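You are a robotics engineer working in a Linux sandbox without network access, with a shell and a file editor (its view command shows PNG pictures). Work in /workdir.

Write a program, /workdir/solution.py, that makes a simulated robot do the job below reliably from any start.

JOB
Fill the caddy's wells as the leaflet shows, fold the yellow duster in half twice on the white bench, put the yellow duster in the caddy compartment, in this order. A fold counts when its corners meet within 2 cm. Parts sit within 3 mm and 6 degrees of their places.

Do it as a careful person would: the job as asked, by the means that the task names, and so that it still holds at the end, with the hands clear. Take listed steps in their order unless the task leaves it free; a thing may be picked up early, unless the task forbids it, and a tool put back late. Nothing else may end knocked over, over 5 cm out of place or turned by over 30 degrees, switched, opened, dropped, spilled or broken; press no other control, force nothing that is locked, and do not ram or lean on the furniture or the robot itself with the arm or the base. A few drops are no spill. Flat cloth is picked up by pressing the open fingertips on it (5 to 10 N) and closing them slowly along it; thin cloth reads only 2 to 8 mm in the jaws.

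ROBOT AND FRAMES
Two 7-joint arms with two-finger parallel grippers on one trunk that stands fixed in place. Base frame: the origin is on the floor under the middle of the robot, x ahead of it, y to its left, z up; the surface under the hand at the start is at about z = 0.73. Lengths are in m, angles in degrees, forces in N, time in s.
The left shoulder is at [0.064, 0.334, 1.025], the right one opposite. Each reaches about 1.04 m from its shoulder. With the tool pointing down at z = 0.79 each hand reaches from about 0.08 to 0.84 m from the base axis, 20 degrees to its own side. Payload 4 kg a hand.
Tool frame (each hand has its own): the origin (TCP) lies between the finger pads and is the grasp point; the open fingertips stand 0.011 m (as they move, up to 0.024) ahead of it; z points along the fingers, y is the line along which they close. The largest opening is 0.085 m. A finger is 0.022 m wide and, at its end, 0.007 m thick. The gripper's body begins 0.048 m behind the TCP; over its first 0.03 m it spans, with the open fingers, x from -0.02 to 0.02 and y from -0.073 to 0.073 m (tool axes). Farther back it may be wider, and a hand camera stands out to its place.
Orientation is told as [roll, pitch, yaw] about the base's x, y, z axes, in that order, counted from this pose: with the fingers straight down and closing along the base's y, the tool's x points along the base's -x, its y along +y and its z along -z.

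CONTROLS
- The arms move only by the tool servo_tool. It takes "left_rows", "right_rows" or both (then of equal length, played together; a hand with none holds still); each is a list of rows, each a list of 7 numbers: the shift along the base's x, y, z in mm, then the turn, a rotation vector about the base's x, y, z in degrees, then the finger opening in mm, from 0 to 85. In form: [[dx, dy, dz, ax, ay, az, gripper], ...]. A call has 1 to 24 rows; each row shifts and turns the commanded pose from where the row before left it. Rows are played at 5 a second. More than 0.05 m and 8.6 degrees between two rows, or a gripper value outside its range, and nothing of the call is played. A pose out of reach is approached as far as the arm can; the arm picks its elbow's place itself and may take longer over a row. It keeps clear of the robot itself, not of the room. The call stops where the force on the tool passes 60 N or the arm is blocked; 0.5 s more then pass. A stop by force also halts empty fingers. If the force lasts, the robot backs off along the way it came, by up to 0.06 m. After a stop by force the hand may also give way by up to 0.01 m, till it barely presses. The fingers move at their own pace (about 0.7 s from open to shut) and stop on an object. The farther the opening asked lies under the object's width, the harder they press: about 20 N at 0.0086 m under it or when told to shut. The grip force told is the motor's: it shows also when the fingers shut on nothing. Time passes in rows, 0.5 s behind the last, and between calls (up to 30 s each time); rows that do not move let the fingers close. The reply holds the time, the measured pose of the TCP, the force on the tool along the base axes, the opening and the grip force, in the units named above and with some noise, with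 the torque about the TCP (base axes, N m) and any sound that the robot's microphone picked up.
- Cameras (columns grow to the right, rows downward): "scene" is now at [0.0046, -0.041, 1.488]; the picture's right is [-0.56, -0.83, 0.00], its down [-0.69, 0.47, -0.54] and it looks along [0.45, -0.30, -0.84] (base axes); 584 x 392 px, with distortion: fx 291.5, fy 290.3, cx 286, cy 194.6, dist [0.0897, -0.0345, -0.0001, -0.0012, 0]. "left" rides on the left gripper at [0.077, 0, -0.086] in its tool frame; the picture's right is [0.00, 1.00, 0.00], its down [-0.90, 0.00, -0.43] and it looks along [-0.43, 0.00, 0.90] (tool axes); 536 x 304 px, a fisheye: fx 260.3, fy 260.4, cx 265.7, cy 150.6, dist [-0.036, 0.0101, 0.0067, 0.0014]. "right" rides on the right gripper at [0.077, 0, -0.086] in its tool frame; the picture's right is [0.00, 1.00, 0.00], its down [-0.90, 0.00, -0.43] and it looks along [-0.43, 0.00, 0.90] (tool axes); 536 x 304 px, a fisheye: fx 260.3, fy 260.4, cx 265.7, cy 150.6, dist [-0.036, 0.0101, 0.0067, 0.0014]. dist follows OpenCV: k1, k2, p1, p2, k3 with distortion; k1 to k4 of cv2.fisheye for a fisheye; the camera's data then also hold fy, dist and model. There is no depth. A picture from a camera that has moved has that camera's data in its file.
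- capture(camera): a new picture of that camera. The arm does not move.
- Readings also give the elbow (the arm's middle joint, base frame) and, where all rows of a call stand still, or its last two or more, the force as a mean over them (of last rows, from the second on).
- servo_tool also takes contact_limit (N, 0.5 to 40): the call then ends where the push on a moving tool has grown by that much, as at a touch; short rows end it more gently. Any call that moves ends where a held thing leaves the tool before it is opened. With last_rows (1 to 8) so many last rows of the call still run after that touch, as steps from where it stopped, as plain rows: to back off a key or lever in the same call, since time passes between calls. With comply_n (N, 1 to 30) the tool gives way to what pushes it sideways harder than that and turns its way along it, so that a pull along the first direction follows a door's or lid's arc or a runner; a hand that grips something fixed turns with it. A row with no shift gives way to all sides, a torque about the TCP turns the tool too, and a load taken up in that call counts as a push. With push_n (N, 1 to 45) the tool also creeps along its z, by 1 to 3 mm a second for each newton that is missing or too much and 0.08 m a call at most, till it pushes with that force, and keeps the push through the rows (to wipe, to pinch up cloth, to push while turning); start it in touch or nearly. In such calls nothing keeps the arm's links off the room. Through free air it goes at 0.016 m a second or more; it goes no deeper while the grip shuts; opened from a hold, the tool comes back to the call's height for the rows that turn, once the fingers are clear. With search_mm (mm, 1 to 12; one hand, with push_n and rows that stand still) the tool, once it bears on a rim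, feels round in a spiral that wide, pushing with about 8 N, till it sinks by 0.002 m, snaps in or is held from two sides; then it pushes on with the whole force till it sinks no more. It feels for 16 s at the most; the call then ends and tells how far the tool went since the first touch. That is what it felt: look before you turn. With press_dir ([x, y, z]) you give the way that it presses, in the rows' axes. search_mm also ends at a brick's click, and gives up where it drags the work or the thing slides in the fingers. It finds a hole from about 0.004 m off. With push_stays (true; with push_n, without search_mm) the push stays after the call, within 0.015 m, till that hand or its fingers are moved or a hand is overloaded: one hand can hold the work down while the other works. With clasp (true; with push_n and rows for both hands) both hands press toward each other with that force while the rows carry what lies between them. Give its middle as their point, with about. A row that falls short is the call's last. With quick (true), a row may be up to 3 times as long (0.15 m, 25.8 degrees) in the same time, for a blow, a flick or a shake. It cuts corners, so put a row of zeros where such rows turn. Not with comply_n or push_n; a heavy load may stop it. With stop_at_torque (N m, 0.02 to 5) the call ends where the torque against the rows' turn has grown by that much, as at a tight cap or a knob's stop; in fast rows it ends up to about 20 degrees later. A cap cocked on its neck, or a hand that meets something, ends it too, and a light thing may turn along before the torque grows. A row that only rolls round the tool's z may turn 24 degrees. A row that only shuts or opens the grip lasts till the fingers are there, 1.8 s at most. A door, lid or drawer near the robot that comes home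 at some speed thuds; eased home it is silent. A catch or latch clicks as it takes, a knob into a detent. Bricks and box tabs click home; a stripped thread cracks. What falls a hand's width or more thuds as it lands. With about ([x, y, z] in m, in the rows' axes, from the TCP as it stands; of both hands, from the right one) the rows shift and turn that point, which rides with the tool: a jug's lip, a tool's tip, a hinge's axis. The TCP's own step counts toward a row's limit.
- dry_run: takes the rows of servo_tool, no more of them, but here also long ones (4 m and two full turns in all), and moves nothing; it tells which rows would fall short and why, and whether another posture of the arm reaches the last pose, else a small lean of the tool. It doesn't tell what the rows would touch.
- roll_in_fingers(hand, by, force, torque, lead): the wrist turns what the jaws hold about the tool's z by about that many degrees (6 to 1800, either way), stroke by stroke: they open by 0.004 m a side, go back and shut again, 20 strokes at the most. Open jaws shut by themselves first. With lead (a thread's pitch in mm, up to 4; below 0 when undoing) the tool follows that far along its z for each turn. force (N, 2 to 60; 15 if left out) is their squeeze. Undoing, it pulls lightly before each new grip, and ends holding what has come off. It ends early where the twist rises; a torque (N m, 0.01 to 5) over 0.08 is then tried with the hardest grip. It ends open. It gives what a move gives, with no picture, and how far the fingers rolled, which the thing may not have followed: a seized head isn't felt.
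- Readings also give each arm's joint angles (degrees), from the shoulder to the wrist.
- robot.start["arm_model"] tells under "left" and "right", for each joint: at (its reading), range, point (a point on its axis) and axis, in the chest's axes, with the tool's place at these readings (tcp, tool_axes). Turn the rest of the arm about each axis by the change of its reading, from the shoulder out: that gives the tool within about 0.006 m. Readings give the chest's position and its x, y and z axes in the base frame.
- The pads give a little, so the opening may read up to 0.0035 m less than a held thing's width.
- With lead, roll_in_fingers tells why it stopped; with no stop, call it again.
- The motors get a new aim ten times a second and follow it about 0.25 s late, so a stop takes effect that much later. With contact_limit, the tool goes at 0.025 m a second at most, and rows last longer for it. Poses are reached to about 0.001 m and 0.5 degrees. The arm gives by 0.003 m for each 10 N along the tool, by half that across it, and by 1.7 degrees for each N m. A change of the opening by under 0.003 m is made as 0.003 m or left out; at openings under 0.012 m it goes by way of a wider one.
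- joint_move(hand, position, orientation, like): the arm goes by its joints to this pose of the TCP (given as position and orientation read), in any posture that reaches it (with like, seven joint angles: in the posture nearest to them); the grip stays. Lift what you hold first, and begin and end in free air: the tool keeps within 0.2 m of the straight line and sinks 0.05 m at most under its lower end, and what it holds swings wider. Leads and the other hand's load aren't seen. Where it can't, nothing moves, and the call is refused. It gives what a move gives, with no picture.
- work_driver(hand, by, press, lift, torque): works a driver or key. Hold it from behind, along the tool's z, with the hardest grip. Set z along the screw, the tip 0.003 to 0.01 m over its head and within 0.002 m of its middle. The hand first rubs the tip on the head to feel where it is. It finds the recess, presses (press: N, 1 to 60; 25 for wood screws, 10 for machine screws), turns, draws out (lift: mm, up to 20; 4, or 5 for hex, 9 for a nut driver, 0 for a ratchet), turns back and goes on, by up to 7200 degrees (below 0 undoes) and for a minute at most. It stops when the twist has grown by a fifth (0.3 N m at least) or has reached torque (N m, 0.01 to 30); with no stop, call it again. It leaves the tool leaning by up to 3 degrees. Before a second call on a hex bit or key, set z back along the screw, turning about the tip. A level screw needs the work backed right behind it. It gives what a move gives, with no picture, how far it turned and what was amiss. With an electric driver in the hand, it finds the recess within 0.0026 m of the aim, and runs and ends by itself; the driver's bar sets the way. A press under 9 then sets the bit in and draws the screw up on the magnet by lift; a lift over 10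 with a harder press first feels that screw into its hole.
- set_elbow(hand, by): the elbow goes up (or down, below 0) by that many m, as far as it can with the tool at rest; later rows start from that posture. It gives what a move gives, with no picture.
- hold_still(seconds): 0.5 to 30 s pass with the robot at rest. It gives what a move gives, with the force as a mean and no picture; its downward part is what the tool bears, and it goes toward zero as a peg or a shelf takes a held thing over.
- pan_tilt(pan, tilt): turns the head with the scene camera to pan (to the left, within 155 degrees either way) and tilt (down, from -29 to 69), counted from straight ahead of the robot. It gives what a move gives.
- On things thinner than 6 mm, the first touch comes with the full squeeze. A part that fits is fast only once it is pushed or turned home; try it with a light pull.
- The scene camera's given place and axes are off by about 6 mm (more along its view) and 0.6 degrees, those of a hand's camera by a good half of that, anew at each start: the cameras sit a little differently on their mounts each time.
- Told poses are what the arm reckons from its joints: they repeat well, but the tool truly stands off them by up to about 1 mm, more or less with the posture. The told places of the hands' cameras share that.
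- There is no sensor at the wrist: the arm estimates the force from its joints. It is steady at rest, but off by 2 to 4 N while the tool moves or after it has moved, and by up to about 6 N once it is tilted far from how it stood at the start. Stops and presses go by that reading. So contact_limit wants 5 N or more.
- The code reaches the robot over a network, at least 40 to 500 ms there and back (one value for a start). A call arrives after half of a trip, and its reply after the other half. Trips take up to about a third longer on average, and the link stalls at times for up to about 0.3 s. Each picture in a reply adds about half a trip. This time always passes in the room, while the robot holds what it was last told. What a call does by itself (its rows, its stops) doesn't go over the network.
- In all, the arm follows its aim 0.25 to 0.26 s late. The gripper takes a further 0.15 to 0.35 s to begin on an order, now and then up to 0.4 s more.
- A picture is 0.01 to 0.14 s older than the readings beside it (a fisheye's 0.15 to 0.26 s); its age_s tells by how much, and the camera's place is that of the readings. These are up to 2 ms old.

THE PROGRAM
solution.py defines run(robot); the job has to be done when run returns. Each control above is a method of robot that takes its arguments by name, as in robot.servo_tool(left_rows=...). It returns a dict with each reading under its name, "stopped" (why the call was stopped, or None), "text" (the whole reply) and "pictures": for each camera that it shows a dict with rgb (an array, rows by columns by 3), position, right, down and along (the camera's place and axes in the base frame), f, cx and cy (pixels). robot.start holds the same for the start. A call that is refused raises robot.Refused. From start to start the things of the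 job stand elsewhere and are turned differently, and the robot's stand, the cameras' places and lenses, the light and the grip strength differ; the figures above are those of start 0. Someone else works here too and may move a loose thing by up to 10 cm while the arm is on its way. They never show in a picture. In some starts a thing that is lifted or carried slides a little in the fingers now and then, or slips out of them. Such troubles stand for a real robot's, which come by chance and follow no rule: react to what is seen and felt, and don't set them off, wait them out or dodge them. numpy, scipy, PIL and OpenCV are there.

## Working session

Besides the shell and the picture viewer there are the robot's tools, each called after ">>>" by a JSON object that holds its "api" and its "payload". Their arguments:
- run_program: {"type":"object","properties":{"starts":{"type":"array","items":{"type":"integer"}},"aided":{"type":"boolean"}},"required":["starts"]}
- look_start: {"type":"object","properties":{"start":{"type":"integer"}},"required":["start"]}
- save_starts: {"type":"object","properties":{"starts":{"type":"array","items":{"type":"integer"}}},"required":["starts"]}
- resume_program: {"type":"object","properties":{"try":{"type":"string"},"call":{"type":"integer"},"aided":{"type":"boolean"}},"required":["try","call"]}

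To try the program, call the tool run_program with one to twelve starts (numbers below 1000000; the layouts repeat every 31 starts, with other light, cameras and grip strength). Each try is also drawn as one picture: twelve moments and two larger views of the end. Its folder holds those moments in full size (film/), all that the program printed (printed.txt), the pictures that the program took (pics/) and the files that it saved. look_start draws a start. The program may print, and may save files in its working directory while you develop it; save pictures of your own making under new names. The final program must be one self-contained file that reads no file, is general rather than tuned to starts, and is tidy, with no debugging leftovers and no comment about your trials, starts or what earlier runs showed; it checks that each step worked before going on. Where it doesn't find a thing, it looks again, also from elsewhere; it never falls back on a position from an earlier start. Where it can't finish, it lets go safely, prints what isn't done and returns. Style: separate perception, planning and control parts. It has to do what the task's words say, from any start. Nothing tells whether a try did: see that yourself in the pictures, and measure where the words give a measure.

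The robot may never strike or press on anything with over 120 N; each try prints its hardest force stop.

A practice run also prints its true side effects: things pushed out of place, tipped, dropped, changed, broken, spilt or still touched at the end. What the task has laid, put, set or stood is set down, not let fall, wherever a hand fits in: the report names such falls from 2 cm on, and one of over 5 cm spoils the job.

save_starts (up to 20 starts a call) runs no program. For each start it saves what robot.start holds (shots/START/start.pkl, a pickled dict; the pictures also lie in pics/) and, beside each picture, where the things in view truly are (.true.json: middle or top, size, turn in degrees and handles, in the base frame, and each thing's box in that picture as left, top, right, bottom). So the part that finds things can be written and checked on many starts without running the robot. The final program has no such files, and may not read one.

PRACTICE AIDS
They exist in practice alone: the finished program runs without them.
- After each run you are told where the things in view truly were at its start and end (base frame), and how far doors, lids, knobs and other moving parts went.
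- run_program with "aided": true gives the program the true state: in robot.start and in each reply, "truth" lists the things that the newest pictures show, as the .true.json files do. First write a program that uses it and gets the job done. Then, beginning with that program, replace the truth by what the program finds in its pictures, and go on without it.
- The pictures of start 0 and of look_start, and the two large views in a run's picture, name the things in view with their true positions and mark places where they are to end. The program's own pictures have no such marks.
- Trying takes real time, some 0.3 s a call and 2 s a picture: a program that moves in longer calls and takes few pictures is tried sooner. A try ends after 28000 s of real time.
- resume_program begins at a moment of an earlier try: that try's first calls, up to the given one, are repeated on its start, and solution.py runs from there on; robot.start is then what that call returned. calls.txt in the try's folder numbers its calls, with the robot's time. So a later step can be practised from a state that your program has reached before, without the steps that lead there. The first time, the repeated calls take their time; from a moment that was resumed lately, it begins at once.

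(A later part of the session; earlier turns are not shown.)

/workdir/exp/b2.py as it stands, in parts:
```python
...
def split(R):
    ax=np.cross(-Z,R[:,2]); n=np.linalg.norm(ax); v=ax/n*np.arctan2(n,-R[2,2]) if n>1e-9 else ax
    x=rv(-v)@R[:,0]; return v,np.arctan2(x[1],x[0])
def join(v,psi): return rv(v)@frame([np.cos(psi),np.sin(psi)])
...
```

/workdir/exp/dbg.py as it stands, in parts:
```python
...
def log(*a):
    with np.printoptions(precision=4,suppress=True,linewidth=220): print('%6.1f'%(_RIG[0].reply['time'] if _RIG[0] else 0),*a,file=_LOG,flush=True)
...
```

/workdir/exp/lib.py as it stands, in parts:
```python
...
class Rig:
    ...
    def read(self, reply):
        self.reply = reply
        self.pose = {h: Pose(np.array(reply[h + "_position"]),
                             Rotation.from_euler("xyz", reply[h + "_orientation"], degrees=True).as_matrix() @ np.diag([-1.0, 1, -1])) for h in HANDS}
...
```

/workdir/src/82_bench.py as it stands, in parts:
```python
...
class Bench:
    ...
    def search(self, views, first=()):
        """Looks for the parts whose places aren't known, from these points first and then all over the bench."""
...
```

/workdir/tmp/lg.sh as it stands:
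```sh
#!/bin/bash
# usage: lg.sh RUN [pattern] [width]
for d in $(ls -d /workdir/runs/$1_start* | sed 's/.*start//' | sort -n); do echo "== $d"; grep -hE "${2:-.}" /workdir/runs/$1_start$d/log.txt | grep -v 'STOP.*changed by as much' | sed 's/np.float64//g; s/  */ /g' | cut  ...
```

```bash
cd /workdir && cat src/75_cloth.py
```

```text
# --------------------------------------------------------------------------------------
# Planning: handling the duster
# --------------------------------------------------------------------------------------

# Two fingertips on the cloth or the bench, `width` apart along `across`, with the anchor between them.
Pinch = namedtuple("Pinch", "anchor across R width")
RIDGE_INSET, RIDGE_WIDTH, RIDGE_TILT = 0.016, 0.036, 9
DRAG_WIDTH = 0.07
LOWEST_FINGER = BENCH_TOP + 0.004
SWING_PIVOT, SWING = np.array([-0.0625, 0.151, 0.0]), np.radians(101)

# Jaws that take the duster by its faces where it stands out over the bench's edge. It leaves them at `point` toward
# `forward`, dipping by `dip` degrees. The camera is to the left (`side` 1) or the right (-1), and the wrist
# `askew` degrees to the right.
Grip = namedtuple("Grip", "point forward dip side askew")
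GRIP_DIP, GRIP_GAP, GRIP_ASKEW, SAFE_BEND = 18, 0.004, (0, 12, 22), 6
FACES_WIDTH, FACES_TOUCH = 0.05, UP * fingertip(0.0)
RIDGE_END = -0.175
OVERHANG = {HALVED: 0.022, QUARTERED: 0.018}
ASIDE, MAX_PULL, STOW_SHIFT, STOW_DRAG = 0.03, 0.08, -0.005, 0.035


def pinch_pose(pinch, opening=None, lift=0.0):
    """The tool's pose while the fingers are this far apart."""
    edge = -FINGER_HALF_WIDTH * np.sign(pinch.R[2, 0]) * (abs(pinch.R[2, 0]) > 0.03)
    touch = [edge, 0.0, fingertip(pinch.width if opening is None else opening)]
    return Pose(pinch.anchor + UP * lift - pinch.R @ touch, pinch.R)


def tilt_of(pinch):
    return np.degrees(np.arcsin(pinch.R[2, 0]))


def low_terrain(scene):
    """The terrain for work with the fingertips on the bench."""
    return Terrain(scene, 0.008, -0.004)


def ridge_pinches(terrain, frame):
    """By hand, the pinch at its end of the flat duster's middle line; None if one can't be made."""
    pinches = {}
    for hand, side in zip(HANDS, (1, -1)):
        anchor = place(frame, [0.0, side * (DUSTER_SIDE / 2 - RIDGE_INSET), 0.001])
        options = (Pinch(anchor, frame.R[:, 0], tool_frame(-frame.R[:, 1], tilt), RIDGE_WIDTH) for tilt in range(RIDGE_TILT, 40))
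        pinches[hand] = next((pinch for pinch in options if can_take(hand, pinch_pose(pinch))), None)
        if pinches[hand] is None or terrain.lift(pinch_pose(pinches[hand]), hand_skin(RIDGE_WIDTH)) > 0:
            return None
    return pinches


def spot_cost(scene, terrain, frame):
    """How ill a place suits the first fold."""
    rim = place(frame, polygon(rectangle(*np.outer([1, 1], [-0.5, 0.5])) * DUSTER_SIDE, 8)[0])
    x, y, _ = local_to(scene.bench, rim).T
    if x.min() < -BENCH_DEPTH / 2 - 0.003 or y.min() < -BENCH_WIDTH / 2 or scene.ground(rim, 0.004).max() > BENCH_TOP:
        return np.inf
    pinches = ridge_pinches(terrain, frame)
    return sum(map(tilt_of, pinches.values())) if pinches else np.inf


def folding_spot(scene, frame):
    """Where the flat duster, turned as it is, is best pinched by both hands."""
    terrain = low_terrain(scene)
    points = place(scene.bench, lattice(np.arange(-0.17, -0.09, 0.01), np.arange(-0.23, -0.07, 0.01), 0.0).reshape(-1, 3))
    costs = np.array([spot_cost(scene, terrain, Pose(point, frame.R)) for point in points]).reshape(8, -1)
    costs = np.minimum(ndimage.maximum_filter(costs, 3), costs + 8).ravel() + 20 * length(points - frame.p)
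    return Pose(points[np.argmin(costs)], frame.R) if np.isfinite(costs.min()) else None


def sliding(pose, frames):
    """The tool's poses, from this one on, while the duster under its fingertips goes through these frames."""
    return [compose(frame, compose(inverse(frames[0]), pose)) for frame in frames]


def drag_pinch(terrain, hand, frames, lead, tilts=range(0, 45, 3)):
    """The open fingertips on the duster, side by side and `lead` ahead of its middle, to slide it through frames; or None."""
    start, way = frames[0], unit(frames[-1].p - frames[0].p)
    anchor, angles = level(start.p + lead * way, BENCH_TOP + 0.001), heading(start.R[:, 0]) + HEADINGS
    options = [(tilt + 25 * abs(np.cross(along(angle), way)[2]) + 10 * (sign < 0), angle, sign * tilt)
               for angle in angles for tilt in tilts for sign in (1, -1)]
    for _, angle, tilt in sorted(options):
        pinch = Pinch(anchor, along(angle + np.pi / 2), tool_frame(along(angle), tilt), DRAG_WIDTH)
        poses = sliding(pinch_pose(pinch), frames)
        if all(in_reach(hand, pose) for pose in poses) and is_free(terrain, hand, poses, DRAG_WIDTH):
            return pinch
    return None


def half_turn(terrain, hand, frame, goal):
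    """The fingertips on the folded duster's middle, and the frames that turn it round and take it on to a point; or None."""
    for side, by in itertools.product((1, -1), (-np.pi, np.pi)):
        pinch = Pinch(level(frame.p, BENCH_TOP + 0.001), frame.R[:, 1], tool_frame(side * frame.R[:, 0]), DRAG_WIDTH)
        by += wrap(heading(terrain.grid.frame.R[:, 0]) - heading(frame.R[:, 0]))
        frames = [Pose(frame.p, turn(UP * angle) @ frame.R) for angle in np.linspace(0, by, 13)]
        frames.append(Pose(goal, frames[-1].R))
        poses = sliding(pinch_pose(pinch), frames)
        if all(in_reach(hand, pose) for pose in poses) and is_free(terrain, hand, poses, DRAG_WIDTH):
            return pinch, frames
    return None


def leaning(R, direction, degrees):
    """The tool's axes with the wrist swung toward a direction."""
    return turn(np.cross(UP, direction) * np.radians(degrees)) @ R


def lowest(pose, opening):
    """How high the hand's lowest point is."""
    return place(pose, hand_skin(opening))[:, 2].min()


def carrying(touches, stations, step=0.012, floor=LOWEST_FINGER):
    """Rows that take the pinched cloth through stations. By hand: where the cloth is in the tool frame, and
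    for each station where it is to be, with the tool's axes."""
    ways = {hand: [] for hand in touches}
    for k in range(1, len(next(iter(stations.values())))):
        legs = {hand: (way[k - 1], way[k].p - way[k - 1].p, turn_vector(way[k].R @ way[k - 1].R.T)) for hand, way in stations.items()}
        count = int(max(max(length(shift) / step, length(by) / 0.07) for _, shift, by in legs.values())) + 1
        for hand, (start, shift, by) in legs.items():
            for share in np.arange(1, count + 1) / count:
                pose = leaned_into_reach(hand, start.p + shift * share, turn(by * share) @ start.R, touches[hand])
                ways[hand].append(moved(pose, UP * max(floor - lowest(pose, 0.003), 0.0)))
    return ways


def past_plate(scene):
    """The leftmost place along the bench's near edge at which a level hand is well clear of the robot's plate."""
    plate = local_to(scene.bench, rectangle(*ROBOT_PLATE, BENCH_TOP))
    return plate[plate[:, 0] > -BENCH_DEPTH / 2 - 0.1, 1].min(initial=0.1) - 0.055


def strip_middle(scene, y):
    """How far to the left the middle of the halved duster is laid: near y, with room to swing it round."""
    spots = lattice(np.arange(-0.28, -0.04, 0.01), np.arange(-0.2, 0.1, 0.005), 0.0)
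    taken = spots[scene.ground(place(scene.bench, spots)) > BENCH_TOP]
    return max(min(y, -0.15, taken[:, 1].min(initial=0.1) - 0.185, past_plate(scene) - 0.062), -0.235)


def ridge_ways(scene, held):
    """Ways for both hands to lift the duster by its middle line, so that its halves hang together, and to lay it down.

    The first ones draw it onto the bench over the near edge, with the hands leaning more and more away from the robot.
    """
    ahead, left = scene.bench.R.T[:2]
    middle, across = (held["left"].p + held["right"].p) / 2, held["left"].p - held["right"].p
    square = turn(UP * wrap(heading(left) - heading(across)))
    y = strip_middle(scene, local_to(scene.bench, middle)[1])
    over_edge = ((-0.335, 0.10), (-0.335, 0.05), (-0.27, 0.04), (RIDGE_END - 0.033, 0.015), (RIDGE_END, 0.006))
    on_top = ((-0.27, 0.13), (-0.19, 0.085), (-0.07, 0.006))
    for stops, leans in ((over_edge, (0, 0)), (over_edge, (15, 0)), (over_edge, (25, 0)), (over_edge, (25, 15)),
                         (over_edge, (35, 25)), (on_top, (15, 15)), (on_top, (30, 15))):
        stations = {}
        for hand, side, lean in zip(HANDS, (1, -1), leans):
            out = side * (length(across) / 2 + 0.002)
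            stations[hand] = [held[hand], moved(held[hand], UP * stops[0][1])] + [
                Pose(place(scene.bench, [x, y + out, z + 0.001]), leaning(square @ held[hand].R, ahead, lean)) for x, z in stops]
        wrists = [pose.p - WRIST_BACK * pose.R[:, 2] for pose in stations["left"][2:]]
        if length(level(wrists - SHOULDER["right"])).min() > 0.21:
            yield stations


def swing_way(scene, held):
    """Stations for the hand that keeps the right end of the crease. It draws that end round to the back, about the
    point where the strip turns by itself."""
    pivot = held.p + scene.bench.R @ SWING_PIVOT
    return [Pose(pivot + R @ (held.p - pivot), R @ held.R) for R in turn(np.outer(np.linspace(0, SWING, 11), UP))]


def by_faces(grip, ahead=0.0, up=0.0, dip=None):
    """A station for a grip, that far ahead and up from its point."""
    R = leaning(tool_frame(grip.side * np.cross(UP, grip.forward)), -grip.forward, 90 - (grip.dip if dip is None else dip))
    return Pose(grip.point + ahead * grip.forward + up * UP, R @ turn([0.0, np.radians(grip.askew) * grip.side, 0.0]))


def tool_at(station):
    """The tool's pose while the jaws hold the duster by its faces at a station."""
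    return Pose(station.p - station.R @ FACES_TOUCH, station.R)


def fits_at_edge(scene, pose):
    """Whether the open hand, low in front of the bench, is clear of the robot's plate and the table beside the bench."""
    points = place(pose, hand_skin(FACES_WIDTH))
    beside = local_to(scene.bench, points)[:, 1] < 0.01 - BENCH_WIDTH / 2
    over_plate = within(upright(0, 0, 0, 0), ROBOT_PLATE, points, 0.015)
    return bool(np.all(points[:, 2] > np.where(over_plate, ROBOT_PLATE_TOP + 0.025, np.where(beside, BENCH_TOP + 0.012, 0.0))))


def near_side(sheet, stage):
    """The frame at the point by which the duster is taken: the middle of the strip's end, or near the packet's corners."""
    R = frame_of(sheet.corners).R
    return Pose(sheet.corners[1:3].mean(axis=0) + R @ [-stage.depth, ASIDE * (stage is QUARTERED), 0.0], R)


def way_to_edge(scene, point, stage):
    """The shift that brings this point of the duster out over the bench's edge, where it can be taken."""
    x, y, _ = local_to(scene.bench, point)
    leftmost = min(past_plate(scene), lifting_place(scene)) if stage is QUARTERED else past_plate(scene)
    return scene.bench.R @ [-BENCH_DEPTH / 2 - OVERHANG[stage] - x, min(leftmost - y, 0.0), 0.0]


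def edge_grips(scene, frame):
    """The grips at the bench's edge that fit this point of the duster's near side."""
    forward = frame.R[:, 0]
    back = (local_to(scene.bench, frame.p)[0] + BENCH_DEPTH / 2 + GRIP_GAP) / (forward @ scene.bench.R[:, 0])
    grips = (Grip(level(frame.p - back * forward, BENCH_TOP + 0.002), forward, dip, side, askew)
             for side, dip, askew in itertools.product((-1, 1), (GRIP_DIP, GRIP_DIP + 10), GRIP_ASKEW))
    return [grip for grip in grips if fits_at_edge(scene, tool_at(by_faces(grip)))]


def way_in(grip):
    """Stations from over the bench's edge down in front of it, and on to the grip."""
    return [by_faces(grip, 0.015, 0.15, 90), by_faces(grip, -0.043, 0.06, 52), by_faces(grip, -0.055), by_faces(grip)]


def over_way(grip, far_end, pull, dip):
    """Stations that pull the strip nearer and take its near end up and over onto its far end, like a page of a book.

    The steeper the fingers end, the farther the end falls forward from them; and a pulled strip runs a little to the right.
    """
    span = 2 * (far_end - grip.point) @ grip.forward - DUSTER_SIDE - 0.002 - 0.0001 * dip
    drift = 0.05 * pull * np.cross(grip.forward, UP)
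    arch = ((0.03, 0.3, 0.12), (0.2, 0.78, 0.42), (0.5, 1, 0.72), (0.75, 0.72, 0.92), (0.92, 0.3, 1), (1, 0, 1))
    return [by_faces(grip)] + [
        moved(by_faces(grip, span * share - pull, 0.44 * span * rise + 0.004 * share, grip.dip + (180 - dip - grip.dip) * turned), drift * share)
        for share, rise, turned in arch]


def folding_way(terrain, hand, grip, far_end):
    """The way over that ends with the fingers as flat as the arm can hold them; or None."""
    options = sorted((max(dip, 60) + 0.01 * dip + 100 * pull, pull, dip) for pull in (0.0, MAX_PULL / 2, MAX_PULL) for dip in range(43, 110, 4))
    for _, pull, dip in options:
        way = over_way(grip, far_end, pull, dip)
        if all(in_reach(hand, tool_at(station)) for station in way[-3:]):
            if is_free(terrain, hand, carrying({hand: FACES_TOUCH}, {hand: way[2:]})[hand]):
                return way
    return None


def way_up(grip):
    """Stations that raise the folded duster till it hangs."""
    return [by_faces(grip, *stop) for stop in ((), (0.0, 0.025, grip.dip + 8), (0.012, 0.06, 52), (0.045, 0.1, 75), (0.08, 0.14, 90))]


def least_bend(stations):
    """How near the right wrist comes to being straight along a way with the duster held by its faces."""
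    return min(wrist_bend("right", pose) for pose in carrying({"right": FACES_TOUCH}, {"right": stations}, 0.03, 0.0)["right"])


def best_first(options):
    """Pairs of a grip and its way on, from such pairs with their costs. A wrist that gets straight swerves or flips over."""
    costs = [cost + 12 * rank + 6 * np.clip(SAFE_BEND - least_bend(way), 0, 20) for rank, (cost, _, way) in enumerate(options)]
    return [options[k][1:] for k in np.argsort(costs)]


def lifting_place(scene):
    """The leftmost place along the bench's near edge from which the duster is raised with the wrist well bent."""
    for y in np.arange(0.05, -0.2, -0.01):
        point = place(scene.bench, [-BENCH_DEPTH / 2 - GRIP_GAP, y, 0.0])
        if least_bend(way_up(Grip(point, scene.bench.R[:, 0], GRIP_DIP, -1, GRIP_ASKEW[1]))) > SAFE_BEND:
            break
    return y


def stowing_ways(scene, hand, grip, start):
    """Ways from start to hang the duster into the compartment and lay it down there, the gentlest first.

    Each comes with its cost and with the direction in which the duster then lies from the fingers.
    """
    terrain, high, options = Terrain(scene, 0.005, 0.001), CADDY_FLOOR + 0.19, []
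    for quarter, off, dip, twist in itertools.product(range(4), {0, grip.askew}, (46, 52, 60, 72), (-1, 0, 1)):
        forward, lengthwise = along(heading(scene.caddy.R[:, 0]) + np.radians(90 * quarter - off)), quarter % 2
        middle = place(scene.caddy, rectangle(*COMPARTMENT).mean(axis=0) - [0.006 * lengthwise, 0.0, 0.0])
        there = grip._replace(point=level(middle, CADDY_FLOOR) + ASIDE * np.cross(UP, forward), forward=forward)
        stops = ((0.067, 1.0, 0.122, 1.0), (0.04, 1.0, 0.098, 0.65), (-0.009, 0.6, 0.06, 0.25), (-0.041, 0.2, 0.027, 0.05), (-0.048, 0.0, 0.006, 0.0))
        down = [by_faces(there, ahead + (STOW_SHIFT + STOW_DRAG * drag) * lengthwise, up, dip + (90 - dip) * steep) for ahead, drag, up, steep in stops]
        by = wrap(heading(down[0].R[:, 1]) - heading(start.R[:, 1])) + 2 * np.pi * twist
        across = [Pose(level(start.p + (down[0].p - start.p) * share, high), turn(UP * by * share) @ start.R) for share in np.linspace(0, 1, 5)]
        if abs(by) < 4:
            options.append((dip + off + 2 * abs(by) - 10 * lengthwise, [start] + across + down, forward))
    for cost, way, forward in sorted(options, key=lambda option: option[0]):
        poses = carrying({hand: FACES_TOUCH}, {hand: way}, 0.025, CADDY_FLOOR + 0.004)[hand]
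        if length(turn_vector(poses[-1].R @ way[-1].R.T)) < 0.15 and is_free(terrain, hand, poses):
            yield cost, way, forward


def is_free(terrain, hand, way, opening=0.008):
    """Whether the hand can pass through these poses without meeting something or overturning its wrist."""
    rolls = [wrist_roll(hand, pose) for pose in way]
    return (max(map(abs, rolls)) < ROLL_LIMIT and abs(np.diff(rolls)).max() < 1
            and all(terrain.lift(pose, hand_skin(opening)) <= 0 for pose in way[::-2]))
```

```bash
cd /workdir && cat src/87_fold.py src/57_duster.py
```

```text
# --------------------------------------------------------------------------------------
# Control: folding and stowing the duster
# --------------------------------------------------------------------------------------

GIVE = 0.0003
ONE_LAYER = 0.0012


class Folder:
    """Folds the duster and stows it. `touch` tells, by hand, where the pinched cloth is in the tool frame."""

    def __init__(self, bench):
        self.bench, self.rig, self.scene = bench, bench.rig, bench.scene
        self.ahead, self.left = self.scene.bench.R.T[:2]
        self.sheet, self.glimpse, self.touch = None, None, {}

    def middle(self):
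        return frame_of(self.sheet.corners)

    def find(self, stage, near):
        """Finds the duster's corners from over a point; the more often it has to look elsewhere, the fewer will do."""
        self.bench.use("right")
        views, aside = [], [0 * UP, 0 * UP, -self.left, self.ahead, -self.ahead, self.left]
        for way, enough in zip(aside, (4, 3, 2, 2, 2, 1)):
            views.append(self.bench.look_over(near + 0.08 * way, BENCH_TOP, (-0.035, 0.0, 0.1 + 0.6 * stage.width)))
            self.sheet = find_duster(views, self.scene, stage)
            log('FIND', len(views), self.sheet and (self.sheet.shown * 1, MM(self.sheet.corners), (size_errors(self.sheet, stage) * 1000).round()))
            if self.sheet is not None:
                if self.sheet.shown.sum() >= enough:
                    return
                near = (self.sheet.corners.sum(axis=0) + self.sheet.corners[~self.sheet.shown].sum(axis=0)) / (8 - self.sheet.shown.sum())
        raise Setback("the duster was not found")

    def glance(self, stage, hands):
        """Looks from where these hands are whether the duster has been moved, and if so finds it anew."""
        sheet = find_duster([self.rig.look(hand) for hand in hands], self.scene, stage)
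        log('GLANCE', sheet and (sheet.shown * 1, MM(sheet.corners), lies_as_before(self.scene, sheet, self.sheet)))
        if sheet is not None and sheet.shown.all():
            self.sheet = sheet
        elif not any(lies_as_before(self.scene, sheet, before) for before in (self.sheet, self.glimpse) if sheet and before):
            self.find(stage, frame_of((sheet or self.sheet).corners).p)
        self.glimpse = sheet

    def hover(self, pinches, lift):
        for hand, pinch in pinches.items():
            pose = pinch_pose(pinch, lift=lift)
            self.bench.travel(hand, leaned_into_reach(hand, pose.p, pose.R), pinch.width)

    def is_over(self, pinches):
        return all(length(level(self.rig.aim[hand].p - pinch_pose(pinch).p)) < 0.02
                   and length(turn_vector(self.rig.aim[hand].R @ pinch_pose(pinch).R.T)) < 0.3 for hand, pinch in pinches.items())

    def set_on(self, pinches, force):
        """Sets the open fingertips on the cloth with this force, and tells how high each hand is then aimed."""
        rig = self.rig
        rig.move({hand: pinch_pose(pinch, lift=0.03) for hand, pinch in pinches.items()})
        rig.move({hand: pinch_pose(pinch, lift=0.004) for hand, pinch in pinches.items()}, 0.012)
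        rig.settle(*pinches)
        rig.move({hand: pinch_pose(pinch, lift=0.003) for hand, pinch in pinches.items()})
        rig.press(list(pinches), force, rows=6)
        lifts = {hand: rig.pose[hand].p[2] - pinch_pose(pinch).p[2] - GIVE * force for hand, pinch in pinches.items()}
        log('PRESS', [(round(lifts[hand] * 1000, 1), round(tilt_of(pinch)), rig.force(hand)[2]) for hand, pinch in pinches.items()])
        rig.aim.update({hand: pinch_pose(pinch, lift=lifts[hand]) for hand, pinch in pinches.items()})
        return lifts

    def pinch(self, pinches, force):
        """Closes the fingers slowly along the cloth, easing off for the last of it, and tells the poses of what they hold."""
        rig, last = self.rig, 0.012
        lifts = self.set_on(pinches, force)
        width = max(pinch.width for pinch in pinches.values())
        openings = np.linspace(width, last, round((width - last) / 0.007) + 1)
        for wider, opening in zip(openings, openings[1:]):
            poses = {hand: pinch_pose(pinch, opening, lifts[hand]) for hand, pinch in pinches.items()}
            rig.play({hand: [(pose, wider), (pose, opening)] for hand, pose in poses.items()})
        log('GATHERED', [rig.force(hand) for hand in pinches])
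        eased = {hand: moved(poses[hand], UP * (GIVE * force + 0.001)) for hand in pinches}
        if rig.play({hand: [(pose, last), (pose, 0.0), (pose, 0.0)] for hand, pose in eased.items()}):
            rig.play({hand: [(pose, 0.0)] * 2 for hand, pose in eased.items()})
        for _ in range(5):
            before = [rig.width(hand) for hand in pinches]
            rig.wait(1.0)
            if np.allclose(before, [rig.width(hand) for hand in pinches], atol=0.0003):
                break
        log('FIRM', [rig.width(hand) * 1000 for hand in pinches])
        self.touch = {hand: local_to(rig.aim[hand], pinch.anchor) for hand, pinch in pinches.items()}
        return self.held()

    def held(self):
        return {hand: Pose(place(self.rig.aim[hand], touch), self.rig.aim[hand].R) for hand, touch in self.touch.items()}

    def holds(self):
        return all(self.rig.width(hand) > ONE_LAYER for hand in self.touch)

    def carry(self, stations, step=0.012, floor=LOWEST_FINGER):
        stopped = self.rig.follow(carrying(self.touch, stations, step, floor))
        if stopped or not self.holds():
            raise Setback(f"the duster was not carried through: {stopped or 'it left the fingers'}")

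    def release(self, hand, opening, away):
        """Opens the fingers a little and slides them out of the cloth."""
        rig = self.rig
        del self.touch[hand]
        rise = max(lowest(rig.aim[hand], 0.003) - lowest(rig.aim[hand], opening), 0.0)
        rig.play({hand: [(moved(rig.aim[hand], UP * rise), opening)] * 3})
        rig.shift([hand], away, 0.008)
        rig.move({hand: leaned_into_reach(hand, rig.aim[hand].p + UP * 0.06, rig.aim[hand].R)}, 0.02)

    def unpinch(self, pinches):
        """Spreads out again what the fingers have gathered."""
        rig, self.touch = self.rig, {}
        rig.move({hand: pinch_pose(pinch, 0.0, -0.002) for hand, pinch in pinches.items()})
        rig.play({hand: [(pinch_pose(pinch, opening, -0.002), opening) for opening in np.linspace(0.008, pinch.width + 0.012, 12)]
                  for hand, pinch in pinches.items()})
        rig.shift(list(pinches), UP * 0.04)

    def slide(self, stage, pinch, frames):
        """Slides the duster through frames under two fingertips, unless it turns out to have been moved meanwhile."""
        rig, hand = self.rig, "right"
        self.bench.use(hand)
        self.hover({hand: pinch}, 0.12)
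        self.glance(stage, [hand])
        if length(self.middle().p - frames[0].p) > 0.01 or not self.is_over({hand: pinch}):
            return False
        self.set_on({hand: pinch}, 6)
        stopped = rig.follow({hand: in_rows(sliding(rig.aim[hand], frames), 0.008)})
        rig.shift([hand], UP * 0.03, 0.01)
        if stopped:
            raise Setback(f"the duster could not be slid along: {stopped}")
        self.find(stage, frames[-1].p)
        rel('twisted' if len(frames) > 5 else 'dragged')
        return True

    def draw(self, stage, by):
        frames = [moved(self.middle(), share * by) for share in (0.0, 0.5, 1.0)]
        pinch = drag_pinch(low_terrain(self.scene), "right", frames, 0.0 if stage is QUARTERED else 0.07)
        if pinch is None:
            raise Setback("the duster is out of reach")
        self.slide(stage, pinch, frames)

    def draw_into_place(self):
        """Slides the flat duster to where both hands can take it well."""
        scene = self.scene
        for attempt in range(5):
            frame = self.middle()
            spot = folding_spot(scene, frame)
            if spot is None:
                raise Setback("there is no room to fold the duster")
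            terrain = low_terrain(scene)
            log('SPOT', MM(frame.p), MM(spot.p), spot_cost(scene, terrain, frame), spot_cost(scene, terrain, spot))
            if spot_cost(scene, terrain, frame) < spot_cost(scene, terrain, spot) + 2 + 2 * attempt:
                return
            self.draw(FLAT, spot.p - frame.p)

    def take_ridge(self):
        """Pinches the middle line of the flat duster at both ends, and tells the poses of what the fingers hold."""
        rig, scene = self.rig, self.scene
        for attempt in range(6):
            self.draw_into_place()
            before = self.middle()
            pinches = ridge_pinches(low_terrain(scene), before)
            if pinches is None:
                continue
            self.hover(dict(reversed(pinches.items())), 0.11)
            self.glance(FLAT, HANDS)
            rel('flat')
            pinches = ridge_pinches(low_terrain(scene), self.middle())
            if pinches is None or not self.is_over(pinches):
                continue
            held = self.pinch(pinches, 6)
            sides = np.array([flanks(rig.look(hand), pinch.anchor, unit(level(self.middle().p - pinch.anchor))) for hand, pinch in pinches.items()])
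            log('FLANKS', sides.ravel() * 1000)
            rel('pinched', pinches)
            if self.holds() and not np.any(abs(np.diff(sides)) > 0.009 + 0.001 * attempt):
                return held
            self.unpinch(pinches)
        raise Setback("the duster's middle could not be pinched up")

    def fold_once(self):
        rig, scene = self.rig, self.scene
        self.bench.use("left")
        self.find(FLAT, place(scene.bench, [-0.09, -0.15, 0.0]))
        self.take_ridge()
        self.carry({hand: [pose, moved(pose, UP * 0.02)] for hand, pose in self.held().items()}, 0.004)
        for n, stations in enumerate(ridge_ways(scene, self.held())):
            if rig.would_reach(carrying(self.touch, stations)):
                break
        else:
            raise Setback("there is no way to lay the duster down")
        log('WAY', n)
        self.carry(stations)
        self.release("left", 0.022, self.ahead * 0.02 + UP * 0.004)
        self.bench.park("left")
        rel('fold1')
        way = swing_way(scene, self.held()["right"])
        self.carry({"right": way}, 0.008)
        self.release("right", 0.022, self.left * 0.015 + UP * 0.004)
        self.find(HALVED, way[-1].p - 0.11 * self.ahead - 0.046 * self.left)
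        rel('swung')
        self.check_size(HALVED)

    def check_size(self, stage):
        log('SIZE', (size_errors(self.sheet, stage) * 1000).round())
        errors = size_errors(self.sheet, stage)
        if errors.max() > 0.035 or errors.min() < -0.05:
            raise Setback("the duster's corners don't meet")

    def draw_to_edge(self, stage):
        """Sees to it that the duster's near side stands out over the bench's edge, and tells the grips that fit it."""
        for attempt in range(6):
            frame = near_side(self.sheet, stage)
            by, grips = way_to_edge(self.scene, frame.p, stage), edge_grips(self.scene, frame)
            log('TO EDGE', by @ self.scene.bench.R * 1000)
            if abs(by @ self.ahead) < 0.004 + 0.001 * attempt and grips:
                return grips
            self.draw(stage, by)
        raise Setback("the duster could not be brought to the bench's edge")

    def turn_round(self, hand):
        """Turns the folded duster round, so that its open ends come to the bench's edge."""
        terrain = low_terrain(self.scene)
        for _ in range(5):
            frame = self.middle()
            by = way_to_edge(self.scene, frame.p - QUARTERED.depth / 2 * self.ahead + ASIDE * self.left, QUARTERED)
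            plan = half_turn(terrain, hand, frame, frame.p + by) or half_turn(terrain, hand, frame, frame.p)
            if plan is None:
                self.draw(QUARTERED, (place(self.scene.bench, [-0.22, -0.2, 0.0]) - frame.p) / 2)
            elif self.slide(QUARTERED, *plan):
                return
        raise Setback("the folded duster could not be turned round")

    def take_by_faces(self, hand, stage, plan):
        """Takes the duster by its near side, and tells the grip and the way on from it.

        plan pairs the grips that fit with their ways on, the best first.
        """
        rig, touch = self.rig, {hand: FACES_TOUCH}
        for _ in range(4):
            for grip, way in plan(self.draw_to_edge(stage)):
                down = way_in(grip)
                self.bench.travel(hand, leaned_into_reach(hand, down[0].p + UP * 0.06, down[0].R, FACES_TOUCH), FACES_WIDTH)
                rig.rearrange(hand)
                if rig.would_reach(carrying(touch, {hand: down + way}, floor=0.0)):
                    break
            else:
                raise Setback("there is no way to take the duster at the bench's edge")
            before = self.middle().p
            self.glance(stage, [hand])
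            if length(self.middle().p - before) > 0.008 or length(rig.aim[hand].p - down[0].p) > 0.1:
                continue
            log('FACES', MM(grip.point), grip[2:], grip.forward @ self.scene.bench.R, round(least_bend(way)), MM(way[-1].p), round(np.degrees(np.arcsin(-way[-1].R[2, 2]))))
            stopped = rig.follow(carrying(touch, {hand: down[:3]}, 0.03, 0.0))
            rig.settle(hand)
            log('LOW', stopped, np.round(rig.reply['right_joint angles']), rig.force(hand))
            rel('low')
            stopped = stopped or rig.follow(carrying(touch, {hand: down[2:]}, 0.01, 0.0))
            if not stopped:
                for opening in (0.03, 0.014, 0.0, 0.0):
                    rig.grip([hand], opening, 1)
                rel('clamped')
                log('CLAMP', rig.width(hand) * 1000, rig.force(hand))
                if rig.width(hand) > ONE_LAYER:
                    self.touch = touch
                    return grip, way
            rig.grip([hand], FACES_WIDTH)
            rig.follow(carrying(touch, {hand: [Pose(place(rig.aim[hand], FACES_TOUCH), rig.aim[hand].R)] + down[2::-1]}, 0.02, 0.0))
            self.find(stage, before)
        raise Setback("the duster could not be taken at the bench's edge")

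    def fold_again(self):
        hand, terrain = "right", low_terrain(self.scene)

        def plan(grips):
            far_end = self.sheet.corners[1:3].mean(axis=0)
            return best_first([(0, grip, way) for grip in grips if (way := folding_way(terrain, hand, grip, far_end))])

        grip, way = self.take_by_faces(hand, HALVED, plan)
        self.carry({hand: way[:2]}, 0.008, 0.0)
        self.carry({hand: way[1:5]}, floor=0.0)
        self.carry({hand: way[4:]}, 0.008, BENCH_TOP + 0.0055)
        rel('laid2'); log('JOINTS', np.round(self.rig.reply['right_joint angles']), self.rig.reply['right_elbow'], MM(way[-1].p))
        self.release(hand, 0.022, grip.forward * 0.035 + UP * 0.015)
        self.find(QUARTERED, way[-1].p - 0.045 * grip.forward)
        rel('fold2')
        self.check_size(QUARTERED)

    def stow(self):
        rig, scene, hand = self.rig, self.scene, "right"

        def plan(grips):
            return best_first([(onward[0], grip, way_up(grip)) for grip in grips
                               if (onward := next(stowing_ways(scene, hand, grip, way_up(grip)[-1]), None))])

        self.turn_round(hand)
        grip, up = self.take_by_faces(hand, QUARTERED, plan)
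        self.carry({hand: up}, floor=0.0)
        log('LIFTED', rig.width(hand) * 1000)
        rel('hang3')
        for _ in range(3):
            way, away = self.way_into_caddy(hand, grip)
            self.carry({hand: way[:6]}, 0.02, 0.0)
            astray = self.bench.follow_caddy(past_duster(rig.look(hand)))
            log('CADDY', astray * 1000)
            if astray < 0.006:
                break
        else:
            raise Setback("the caddy does not stay in its place")
        self.carry({hand: way[5:]}, 0.008, CADDY_FLOOR + 0.003)
        rel('laid'); log('JOINTS', np.round(self.rig.reply['right_joint angles']), self.rig.reply['right_elbow'])
        self.release(hand, 0.016, away)
        self.find(STOWED, place(scene.caddy, rectangle(*COMPARTMENT).mean(axis=0)))
        rel('end')
        if not within(scene.caddy, COMPARTMENT, self.sheet.corners, 0.012).all():
            raise Setback("the duster does not lie inside the compartment")
        self.check_size(STOWED)

    def way_into_caddy(self, hand, grip):
        """The gentlest way into the compartment that the arm can follow, and the shift that frees the fingers after it."""
        for _ in range(2):
            for cost, way, forward in stowing_ways(self.scene, hand, grip, self.held()[hand]):
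                away = -forward * 0.03 + UP * 0.015
                if self.rig.would_reach(carrying(self.touch, {hand: way + [moved(way[-1], away), moved(way[-1], away + UP * 0.06)]}, floor=0.0)):
                    log('STOW', round(cost), forward @ self.scene.bench.R, np.degrees(np.arcsin(-way[-1].R[2, 2])))
                    return way, away
            self.bench.unwind(hand)
        raise Setback("there is no way to lay the duster in the compartment")

    def let_go(self):
        """Lays down on the bench what the hands still hold, and opens them."""
        held = self.held()
        if not held:
            return
        middle = np.mean([pose.p for pose in held.values()], axis=0)
        x, y, _ = local_to(self.scene.bench, middle)
        spot = place(self.scene.bench, [np.clip(x, -0.2, -0.1), np.clip(y, -0.23, -0.13), 0.01])
        over = level(spot, max(middle[2], BENCH_TOP + 0.02 + 1.5 * min(length(level(spot - middle)), 0.12)))
        stations = {hand: [moved(pose, point - middle) for point in (middle, level(middle, over[2]), over, spot)] for hand, pose in held.items()}
        self.rig.follow(carrying(self.touch, stations), contact_limit=15)
        for hand in held:
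            self.release(hand, 0.03, UP * 0.02)
# --------------------------------------------------------------------------------------
# Perception: the duster
# --------------------------------------------------------------------------------------

DIAGONALS = rectangle((-1.0, 1.0), (-1.0, 1.0))
# The duster at one stage of folding: its depth and width, and the height of its top.
Stage = namedtuple("Stage", "depth width top")
FLAT = Stage(DUSTER_SIDE, DUSTER_SIDE, BENCH_TOP + 0.001)
HALVED = Stage(DUSTER_SIDE, 0.124, BENCH_TOP + 0.002)
QUARTERED = Stage(0.124, 0.124, BENCH_TOP + 0.004)
STOWED = QUARTERED._replace(top=CADDY_FLOOR + 0.004)
# corners: near right, far right, far left, near left; shown: which of them were in plain view, not inferred;
# area: which cells of the bench's grid are yellow (1), are not (0) or were not seen (nan).
Sheet = namedtuple("Sheet", "corners shown area")


def yellowness(view):
    return np.clip(likeness(view.colour, YELLOW, 0.9) * 3 - 0.25, 0, 1)


def past_duster(view):
    """The same picture, not valid where the duster shows."""
    yellow = cv2.morphologyEx((yellowness(view) > 0.5).astype(np.uint8), cv2.MORPH_OPEN, np.ones((5, 5), np.uint8))
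    return view.masked(cv2.morphologyEx(yellow, cv2.MORPH_CLOSE, np.ones((15, 15), np.uint8)))


def bench_grid(scene):
    return Grid(scene.bench, (-0.34, 0.2), (-0.4, 0.4), 0.00125)


def yellow_area(views, scene, stage):
    """The largest yellow patch, seen from above."""
    hiding = scene.bodies() + [caddy_box(scene.caddy)] * (stage is not STOWED)
    yellow = bench_grid(scene).paint([view.without(hiding) for view in views], map(yellowness, views), stage.top, np.nan)
    patches = cv2.morphologyEx((yellow > 0.5).astype(np.uint8), cv2.MORPH_OPEN, np.ones((2, 2), np.uint8), anchor=(0, 0))
    groups, _ = ndimage.label(cv2.dilate(patches, np.ones((21, 21), np.uint8)))
    largest = np.argmax(np.bincount((groups * patches).ravel(), minlength=2)[1:]) + 1
    return np.where(np.isnan(yellow), np.nan, ndimage.binary_fill_holes((groups == largest) & (yellow > 0.5)))


def corner_of(grid, area, direction, among=True):
    """The yellow that lies farthest in a direction, and whether all around it was seen."""
    reach = np.where((area == 1) & among, grid.points @ unit(direction), -np.inf)
    corner = grid.points[reach >= reach.max() - 0.0012].mean(axis=0) + 0.003 * unit(direction)
    return level(corner, BENCH_TOP), not np.isnan(area[length(grid.points - corner) < 0.008]).any()


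def find_duster(views, scene, stage):
    """The duster as these views show it; None if they show next to nothing of it."""
    grid, area = bench_grid(scene), yellow_area(views, scene, stage)
    if np.nansum(area) * grid.cell ** 2 < 0.003:
        return None
    _, _, angle = cv2.minAreaRect(grid.local[area == 1][:, :2].astype(np.float32))
    axes = grid.frame.R @ turn(UP * wrap(4 * np.radians(angle)) / 4)
    corners, shown = map(np.array, zip(*(corner_of(grid, area, axes @ diagonal) for diagonal in DIAGONALS)))
    if shown.sum() >= 2:
        model = DIAGONALS * [stage.depth / 2, stage.width / 2, 0.0]
        model, middle = model - model[shown].mean(axis=0), corners[shown].mean(axis=0)
        yaw = np.arctan2(np.cross(model, corners - middle)[shown, 2].sum(), np.sum((model * (corners - middle))[shown]))
        corners[~shown] = place(upright(*middle, yaw), model)[~shown]
    return Sheet(corners, shown, area)


def frame_of(corners):
    """The frame in the middle of four corners."""
    ahead, left = DIAGONALS.T[:2] @ corners
    return upright(*corners.mean(axis=0), heading(ahead + np.cross(left, UP)))


def lies_as_before(scene, sheet, before):
    """Whether the duster is where it was, in all of the bench's top that was seen both times."""
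    on_top = bench_grid(scene).local[..., 0] > 0.015 - BENCH_DEPTH / 2
    differ, common = (cv2.erode((cells & on_top).astype(np.uint8), np.ones((4, 4), np.uint8)).sum()
                      for cells in (abs(sheet.area - before.area) == 1, sheet.area + before.area == 2))
    return differ < 0.02 * common


def size_errors(sheet, stage):
    """By how much the right, far, left and near sides are longer than they should be."""
    return length(sheet.corners - np.roll(sheet.corners, -1, axis=0)) - [stage.depth, stage.width] * 2


def yellow_reach(view, starts, direction, most):
    """How far the yellow reaches from these points on the bench along a direction; nan if the view doesn't show it."""
    steps = np.arange(0, most, 0.0005)
    yellow, shown = view.sample(yellowness(view), starts[:, None] + steps[:, None] * direction)
    last = np.argmax(np.cumsum((yellow - 0.5) * shown, axis=1), axis=1)
    clear = [steps[k] for k, row in zip(last, shown) if 4 <= k < len(steps) - 5 and row[k - 4:k + 5].all()]
    return np.median(clear) if len(clear) > 1 else np.nan


def flanks(view, anchor, inward):
    """How far the duster reaches to either side of a pinch on its middle line."""
    starts = anchor + np.outer(np.linspace(-0.008, 0.012, 7), inward)
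    return np.array([0.06 + yellow_reach(view, starts + 0.06 * side, side, 0.09) for side in np.outer([1, -1], np.cross(inward, UP))])
```

```bash
cd /workdir && python3 - <<'E'
import glob,re
n=0; carries=0
for f in sorted(glob.glob('runs/*/log.txt')):
    L=open(f).read().split('\n')
    ev=[]
    for l in L:
        if 'SIGHT' in l:
            carries+=1
            m=re.search(r'SIGHT (\S+) \[(.*?)\] (\S+) (\S+)',l)
            try:
                d=[float(x) for x in m.group(2).split()]
                if max(map(abs,d))>2.5 or abs(float(m.group(3)))>3 or float(m.group(4))>4: ev.append('%s d=%s t=%s c=%s'%(l.split()[0],[round(x) for x in d],m.group(3),m.group(4)))
            except: pass
        if 'left the tool' in l and 'STOP' in l: ev.append(l.split()[0]+' SLIP')
        if 'SETBACK' in l and ('fingers' in l or 'where it was' in l): ev.append(l.strip()[:40])
    if ev: print(f[5:-8],' | '.join(ev)[:230])
print(carries)
E
tmp/lg.sh 044 "REL fold2|REL twisted|REL hang3|REL laid |REL end" 125
```

```text
024_start0 159.6 d=[4, 1, 0] t=-3.5 c=[-0.051 | 174.1 d=[4, 1, 0] t=-4.5 c=[-0.2108 | 187.5 d=[4, 0, 0] t=-3.0 c=[0.0354 | 203.2 d=[4, 0, 0] t=-3.1 c=[ | 222.9 d=[-6, 0, 1] t=4.4 c=[ | 305.2 d=[5, 0, -2] t=-9.7 c=[-0.3413 | 325.0 d=[6, 0, -1
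024_start3 86.4 d=[-4, 1, 4] t=3.3 c=[-0.4398
026_start0 85.9 SETBACK it is not where it was put | 100.3 SETBACK it is not where it was see | 114.6 SETBACK it is not where it was see
026_start14 212.2 SETBACK it is not where it was put
026_start16 182.5 d=[0, 0, 0] t=-0.0 c=5.6 | 239.8 d=[-3, 0, 16] t=-0.4 c=3.0 | 345.0 d=[3, -1, -4] t=-5.5 c=1.8 | 350.2 d=[-2, 0, 3] t=3.5 c=1.8
026_start2 57.8 SLIP | 103.3 d=[-6, -1, -4] t=17.7 c=0.4 | 106.1 d=[-4, 0, 5] t=10.9 c=0.3 | 106.1 SETBACK it can't be set down as it | 110.1 d=[4, -1, -4] t=-10.5 c=0.7 | 145.7 d=[0, 0, 3] t=-0.2 c=0.6
026_start3 86.7 d=[-6, 1, 14] t=14.6 c=0.4
026_start4 51.8 SETBACK it is not where it was seen | 76.6 d=[-3, 0, -1] t=8.7 c=0.5 | 97.5 SETBACK it is not where it was put | 122.3 d=[4, 1, -1] t=-9.3 c=1.6
029_start0 158.5 SLIP
029_start17 198.9 SLIP
029_start2 202.2 SLIP
029_start3 175.1 SLIP
032_start1 268.1 SLIP
033_start10 263.5 SLIP | 292.9 SLIP
033_start12 217.5 SLIP
033_start13 222.2 SLIP
034_start120 207.5 SETBACK it is not where it was see | 224.6 SETBACK it is not where it was see | 241.3 SETBACK it is not where it was see | 259.5 SETBACK it is not where it was see | 276.5 SETBACK it is not where it was see | 293.3 SETBACK i
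034_start227 117.4 d=[-1, -1, 4] t=0.6 c=0.2 | 187.8 d=[-1, -1, -4] t=6.1 c=0.4
034_start78 256.2 d=[1, 0, -3] t=1.8 c=0.7
037_start11 54.3 SETBACK it is not where it was seen
037_start156 205.5 d=[4, 1, 6] t=-0.4 c=11.6
038_start3 301.4 SLIP
044_start376 86.6 SLIP | 194.4 d=[12, 1, 13] t=-23.0 c=0.7 | 194.4 SETBACK it can't be set down as it | 198.5 d=[-2, 1, 2] t=8.5 c=0.0 | 234.3 SETBACK it could not be made out i | 270.2 d=[0, 0, 0] t=0.0 c=40.8 | 270.2 SETBACK it can't be set 
044_start386 149.0 SLIP | 187.2 d=[-3, 1, 15] t=5.9 c=0.4
044_start396 106.8 d=[-2, 0, 4] t=0.6 c=0.7 | 132.8 SLIP | 164.2 SLIP | 249.3 SETBACK it is not where it was see
044_start402 108.6 d=[-3, 0, -1] t=-0.1 c=0.2
289
== 372
 420.6 REL fold2 (-63 -179 2) (-66 -182 2) (-71 -181 1) (-67 -171 4) max 11 top 16 
 452.1 REL twisted (-320 -114 -3) (-317 -112 -3) (-313 -114 -4) (-316 -122 -1) max 10 top 16 
 477.9 REL hang3 (-226 -107 156) (-226 -106 153) (-227 -108 147) (-224 -116 153) max 10 top 156 
 496.4 REL laid (-218 119 36) (-221 121 33) (-219 123 27) (-213 121 34) max 10 top 36 
 508.6 REL end (-218 107 17) (-219 110 17) (-217 116 16) (-212 114 18) max 9 top 35 
== 375
 367.9 REL fold2 (-148 -136 3) (-148 -134 2) (-150 -132 1) (-153 -132 4) max 7 top 17 
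 396.6 REL twisted (-318 -125 1) (-317 -127 0) (-315 -127 -3) (-312 -130 3) max 8 top 16 
 420.1 REL hang3 (-225 -123 155) (-226 -126 155) (-227 -127 152) (-223 -130 150) max 9 top 155 
 437.2 REL laid (-230 121 37) (-227 119 36) (-225 120 34) (-224 123 35) max 7 top 37 
 448.0 REL end (-229 105 17) (-224 105 17) (-222 108 16) (-222 114 18) max 11 top 35 
== 376
== 380
 346.1 REL fold2 (-156 -157 3) (-148 -154 2) (-151 -152 1) (-158 -148 4) max 12 top 20 
 375.0 REL twisted (-313 -97 3) (-321 -100 1) (-318 -101 0) (-311 -106 4) max 12 top 21 
 399.6 REL hang3 (-227 -90 149) (-227 -94 157) (-228 -95 153) (-226 -98 147) max 11 top 157 
 417.3 REL laid (-244 91 32) (-240 85 39) (-239 87 35) (-237 91 32) max 10 top 39 
 428.5 REL end (-242 80 17) (-237 71 17) (-237 75 16) (-235 84 19) max 13 top 36 
== 382
 401.6 REL fold2 (-155 -149 3) (-147 -149 2) (-149 -147 1) (-157 -139 4) max 14 top 19 
 433.1 REL twisted (-312 -122 2) (-321 -121 1) (-317 -124 -5) (-310 -130 3) max 14 top 21 
 460.2 REL hang3 (-225 -113 148) (-226 -113 156) (-227 -115 153) (-225 -122 147) max 13 top 157 
 478.7 REL laid (-165 98 30) (-167 92 36) (-163 93 33) (-158 100 29) max 13 top 39 
 491.0 REL end (-164 85 18) (-163 76 18) (-160 78 16) (-155 91 19) max 17 top 36 
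== 384
 477.5 REL fold2 (-72 -188 2) (-70 -184 2) (-74 -183 1) (-73 -179 3) max 9 top 19 
 512.4 REL twisted (-316 -112 2) (-317 -117 2) (-313 -117 0) (-313 -121 3) max 9 top 20 
 540.8 REL hang3 (-228 -104 150) (-228 -108 153) (-228 -109 148) (-226 -113 148) max 9 top 154 
 560.8 REL laid (-224 157 30) (-217 156 32) (-216 158 28) (-215 160 30) max 9 top 36 
 574.0 REL end (-221 148 17) (-214 146 17) (-213 150 16) (-213 154 19) max 10 top 35 
== 386
 495.3 REL fold2 (-161 -138 3) (-150 -140 2) (-153 -138 1) (-166 -131 4) max 18 top 21 
 527.3 REL twisted (-313 -20 2) (-324 -19 1) (-322 -21 -4) (-307 -25 3) max 18 top 21 
 555.6 REL hang3 (-223 -8 146) (-226 -8 157) (-227 -10 155) (-220 -15 142) max 18 top 160 
 575.4 REL laid (-228 126 29) (-228 119 38) (-225 119 36) (-222 128 28) max 15 top 38 
 588.5 REL end (-227 114 18) (-227 102 18) (-223 104 16) (-221 123 19) max 22 top 35 
== 389
 378.3 REL fold2 (-70 -186 3) (-68 -187 2) (-71 -184 1) (-74 -179 4) max 10 top 17 
 407.9 REL twisted (-316 -112 2) (-319 -113 1) (-315 -115 -3) (-313 -120 3) max 9 top 18 
 431.1 REL hang3 (-226 -106 152) (-226 -107 156) (-226 -110 151) (-224 -114 149) max 10 top 156 
 448.2 REL laid (-225 101 34) (-224 99 37) (-221 101 33) (-219 103 33) max 8 top 37 
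 458.8 REL end (-222 87 17) (-220 83 17) (-217 87 16) (-217 94 19) max 12 top 35 
== 395
 468.1 REL fold2 (-150 -146 2) (-145 -139 2) (-149 -136 1) (-153 -137 4) max 10 top 17 
 502.0 REL twisted (-318 -107 2) (-322 -114 1) (-319 -118 -3) (-315 -116 3) max 12 top 20 
 531.0 REL hang3 (-227 -99 152) (-227 -106 158) (-228 -110 155) (-225 -109 150) max 11 top 158 
 551.0 REL laid (-234 122 35) (-224 119 39) (-221 119 36) (-224 124 34) max 13 top 39 
 564.4 REL end (-231 108 17) (-221 102 16) (-218 105 16) (-223 114 18) max 13 top 36 
== 396
 502.1 REL fold2 (-154 -148 3) (-148 -150 2) (-152 -148 1) (-156 -139 4) max 13 top 19 
 532.0 REL twisted (-312 -101 3) (-320 -98 1) (-315 -99 0) (-311 -109 4) max 14 top 20 
 557.2 REL hang3 (-225 -95 149) (-227 -92 156) (-228 -94 151) (-225 -102 148) max 13 top 156 
 575.1 REL laid (-186 303 31) (-193 306 38) (-190 304 33) (-187 295 32) max 14 top 38 
 587.9 REL end (-200 301 18) (-210 305 16) (-205 303 16) (-196 293 19) max 18 top 36 
== 397
 456.8 REL fold2 (-69 -184 3) (-70 -183 2) (-75 -182 1) (-71 -172 4) max 12 top 18 
 490.8 REL twisted (-319 -110 3) (-318 -112 1) (-313 -113 0) (-316 -122 4) max 12 top 20 
 519.0 REL hang3 (-227 -103 152) (-228 -105 153) (-229 -106 146) (-226 -115 151) max 12 top 153 
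 538.5 REL laid (-230 121 33) (-226 121 32) (-226 125 27) (-219 124 32) max 11 top 36 
 551.7 REL end (-228 110 18) (-224 111 17) (-224 116 16) (-217 115 19) max 12 top 35 
== 402
 406.2 REL fold2 (-68 -215 2) (-67 -213 2) (-71 -211 1) (-70 -207 3) max 8 top 19 
 436.9 REL twisted (-318 -164 1) (-320 -167 0) (-315 -169 -1) (-316 -172 2) max 8 top 21 
 461.6 REL hang3 (-227 -156 150) (-227 -159 156) (-227 -161 150) (-225 -164 152) max 8 top 156 
 479.2 REL laid (-229 121 33) (-224 117 37) (-223 121 31) (-222 121 34) max 8 top 37 
 490.1 REL end (-228 106 17) (-223 103 17) (-221 108 16) (-221 110 19) max 8 top 31 
```

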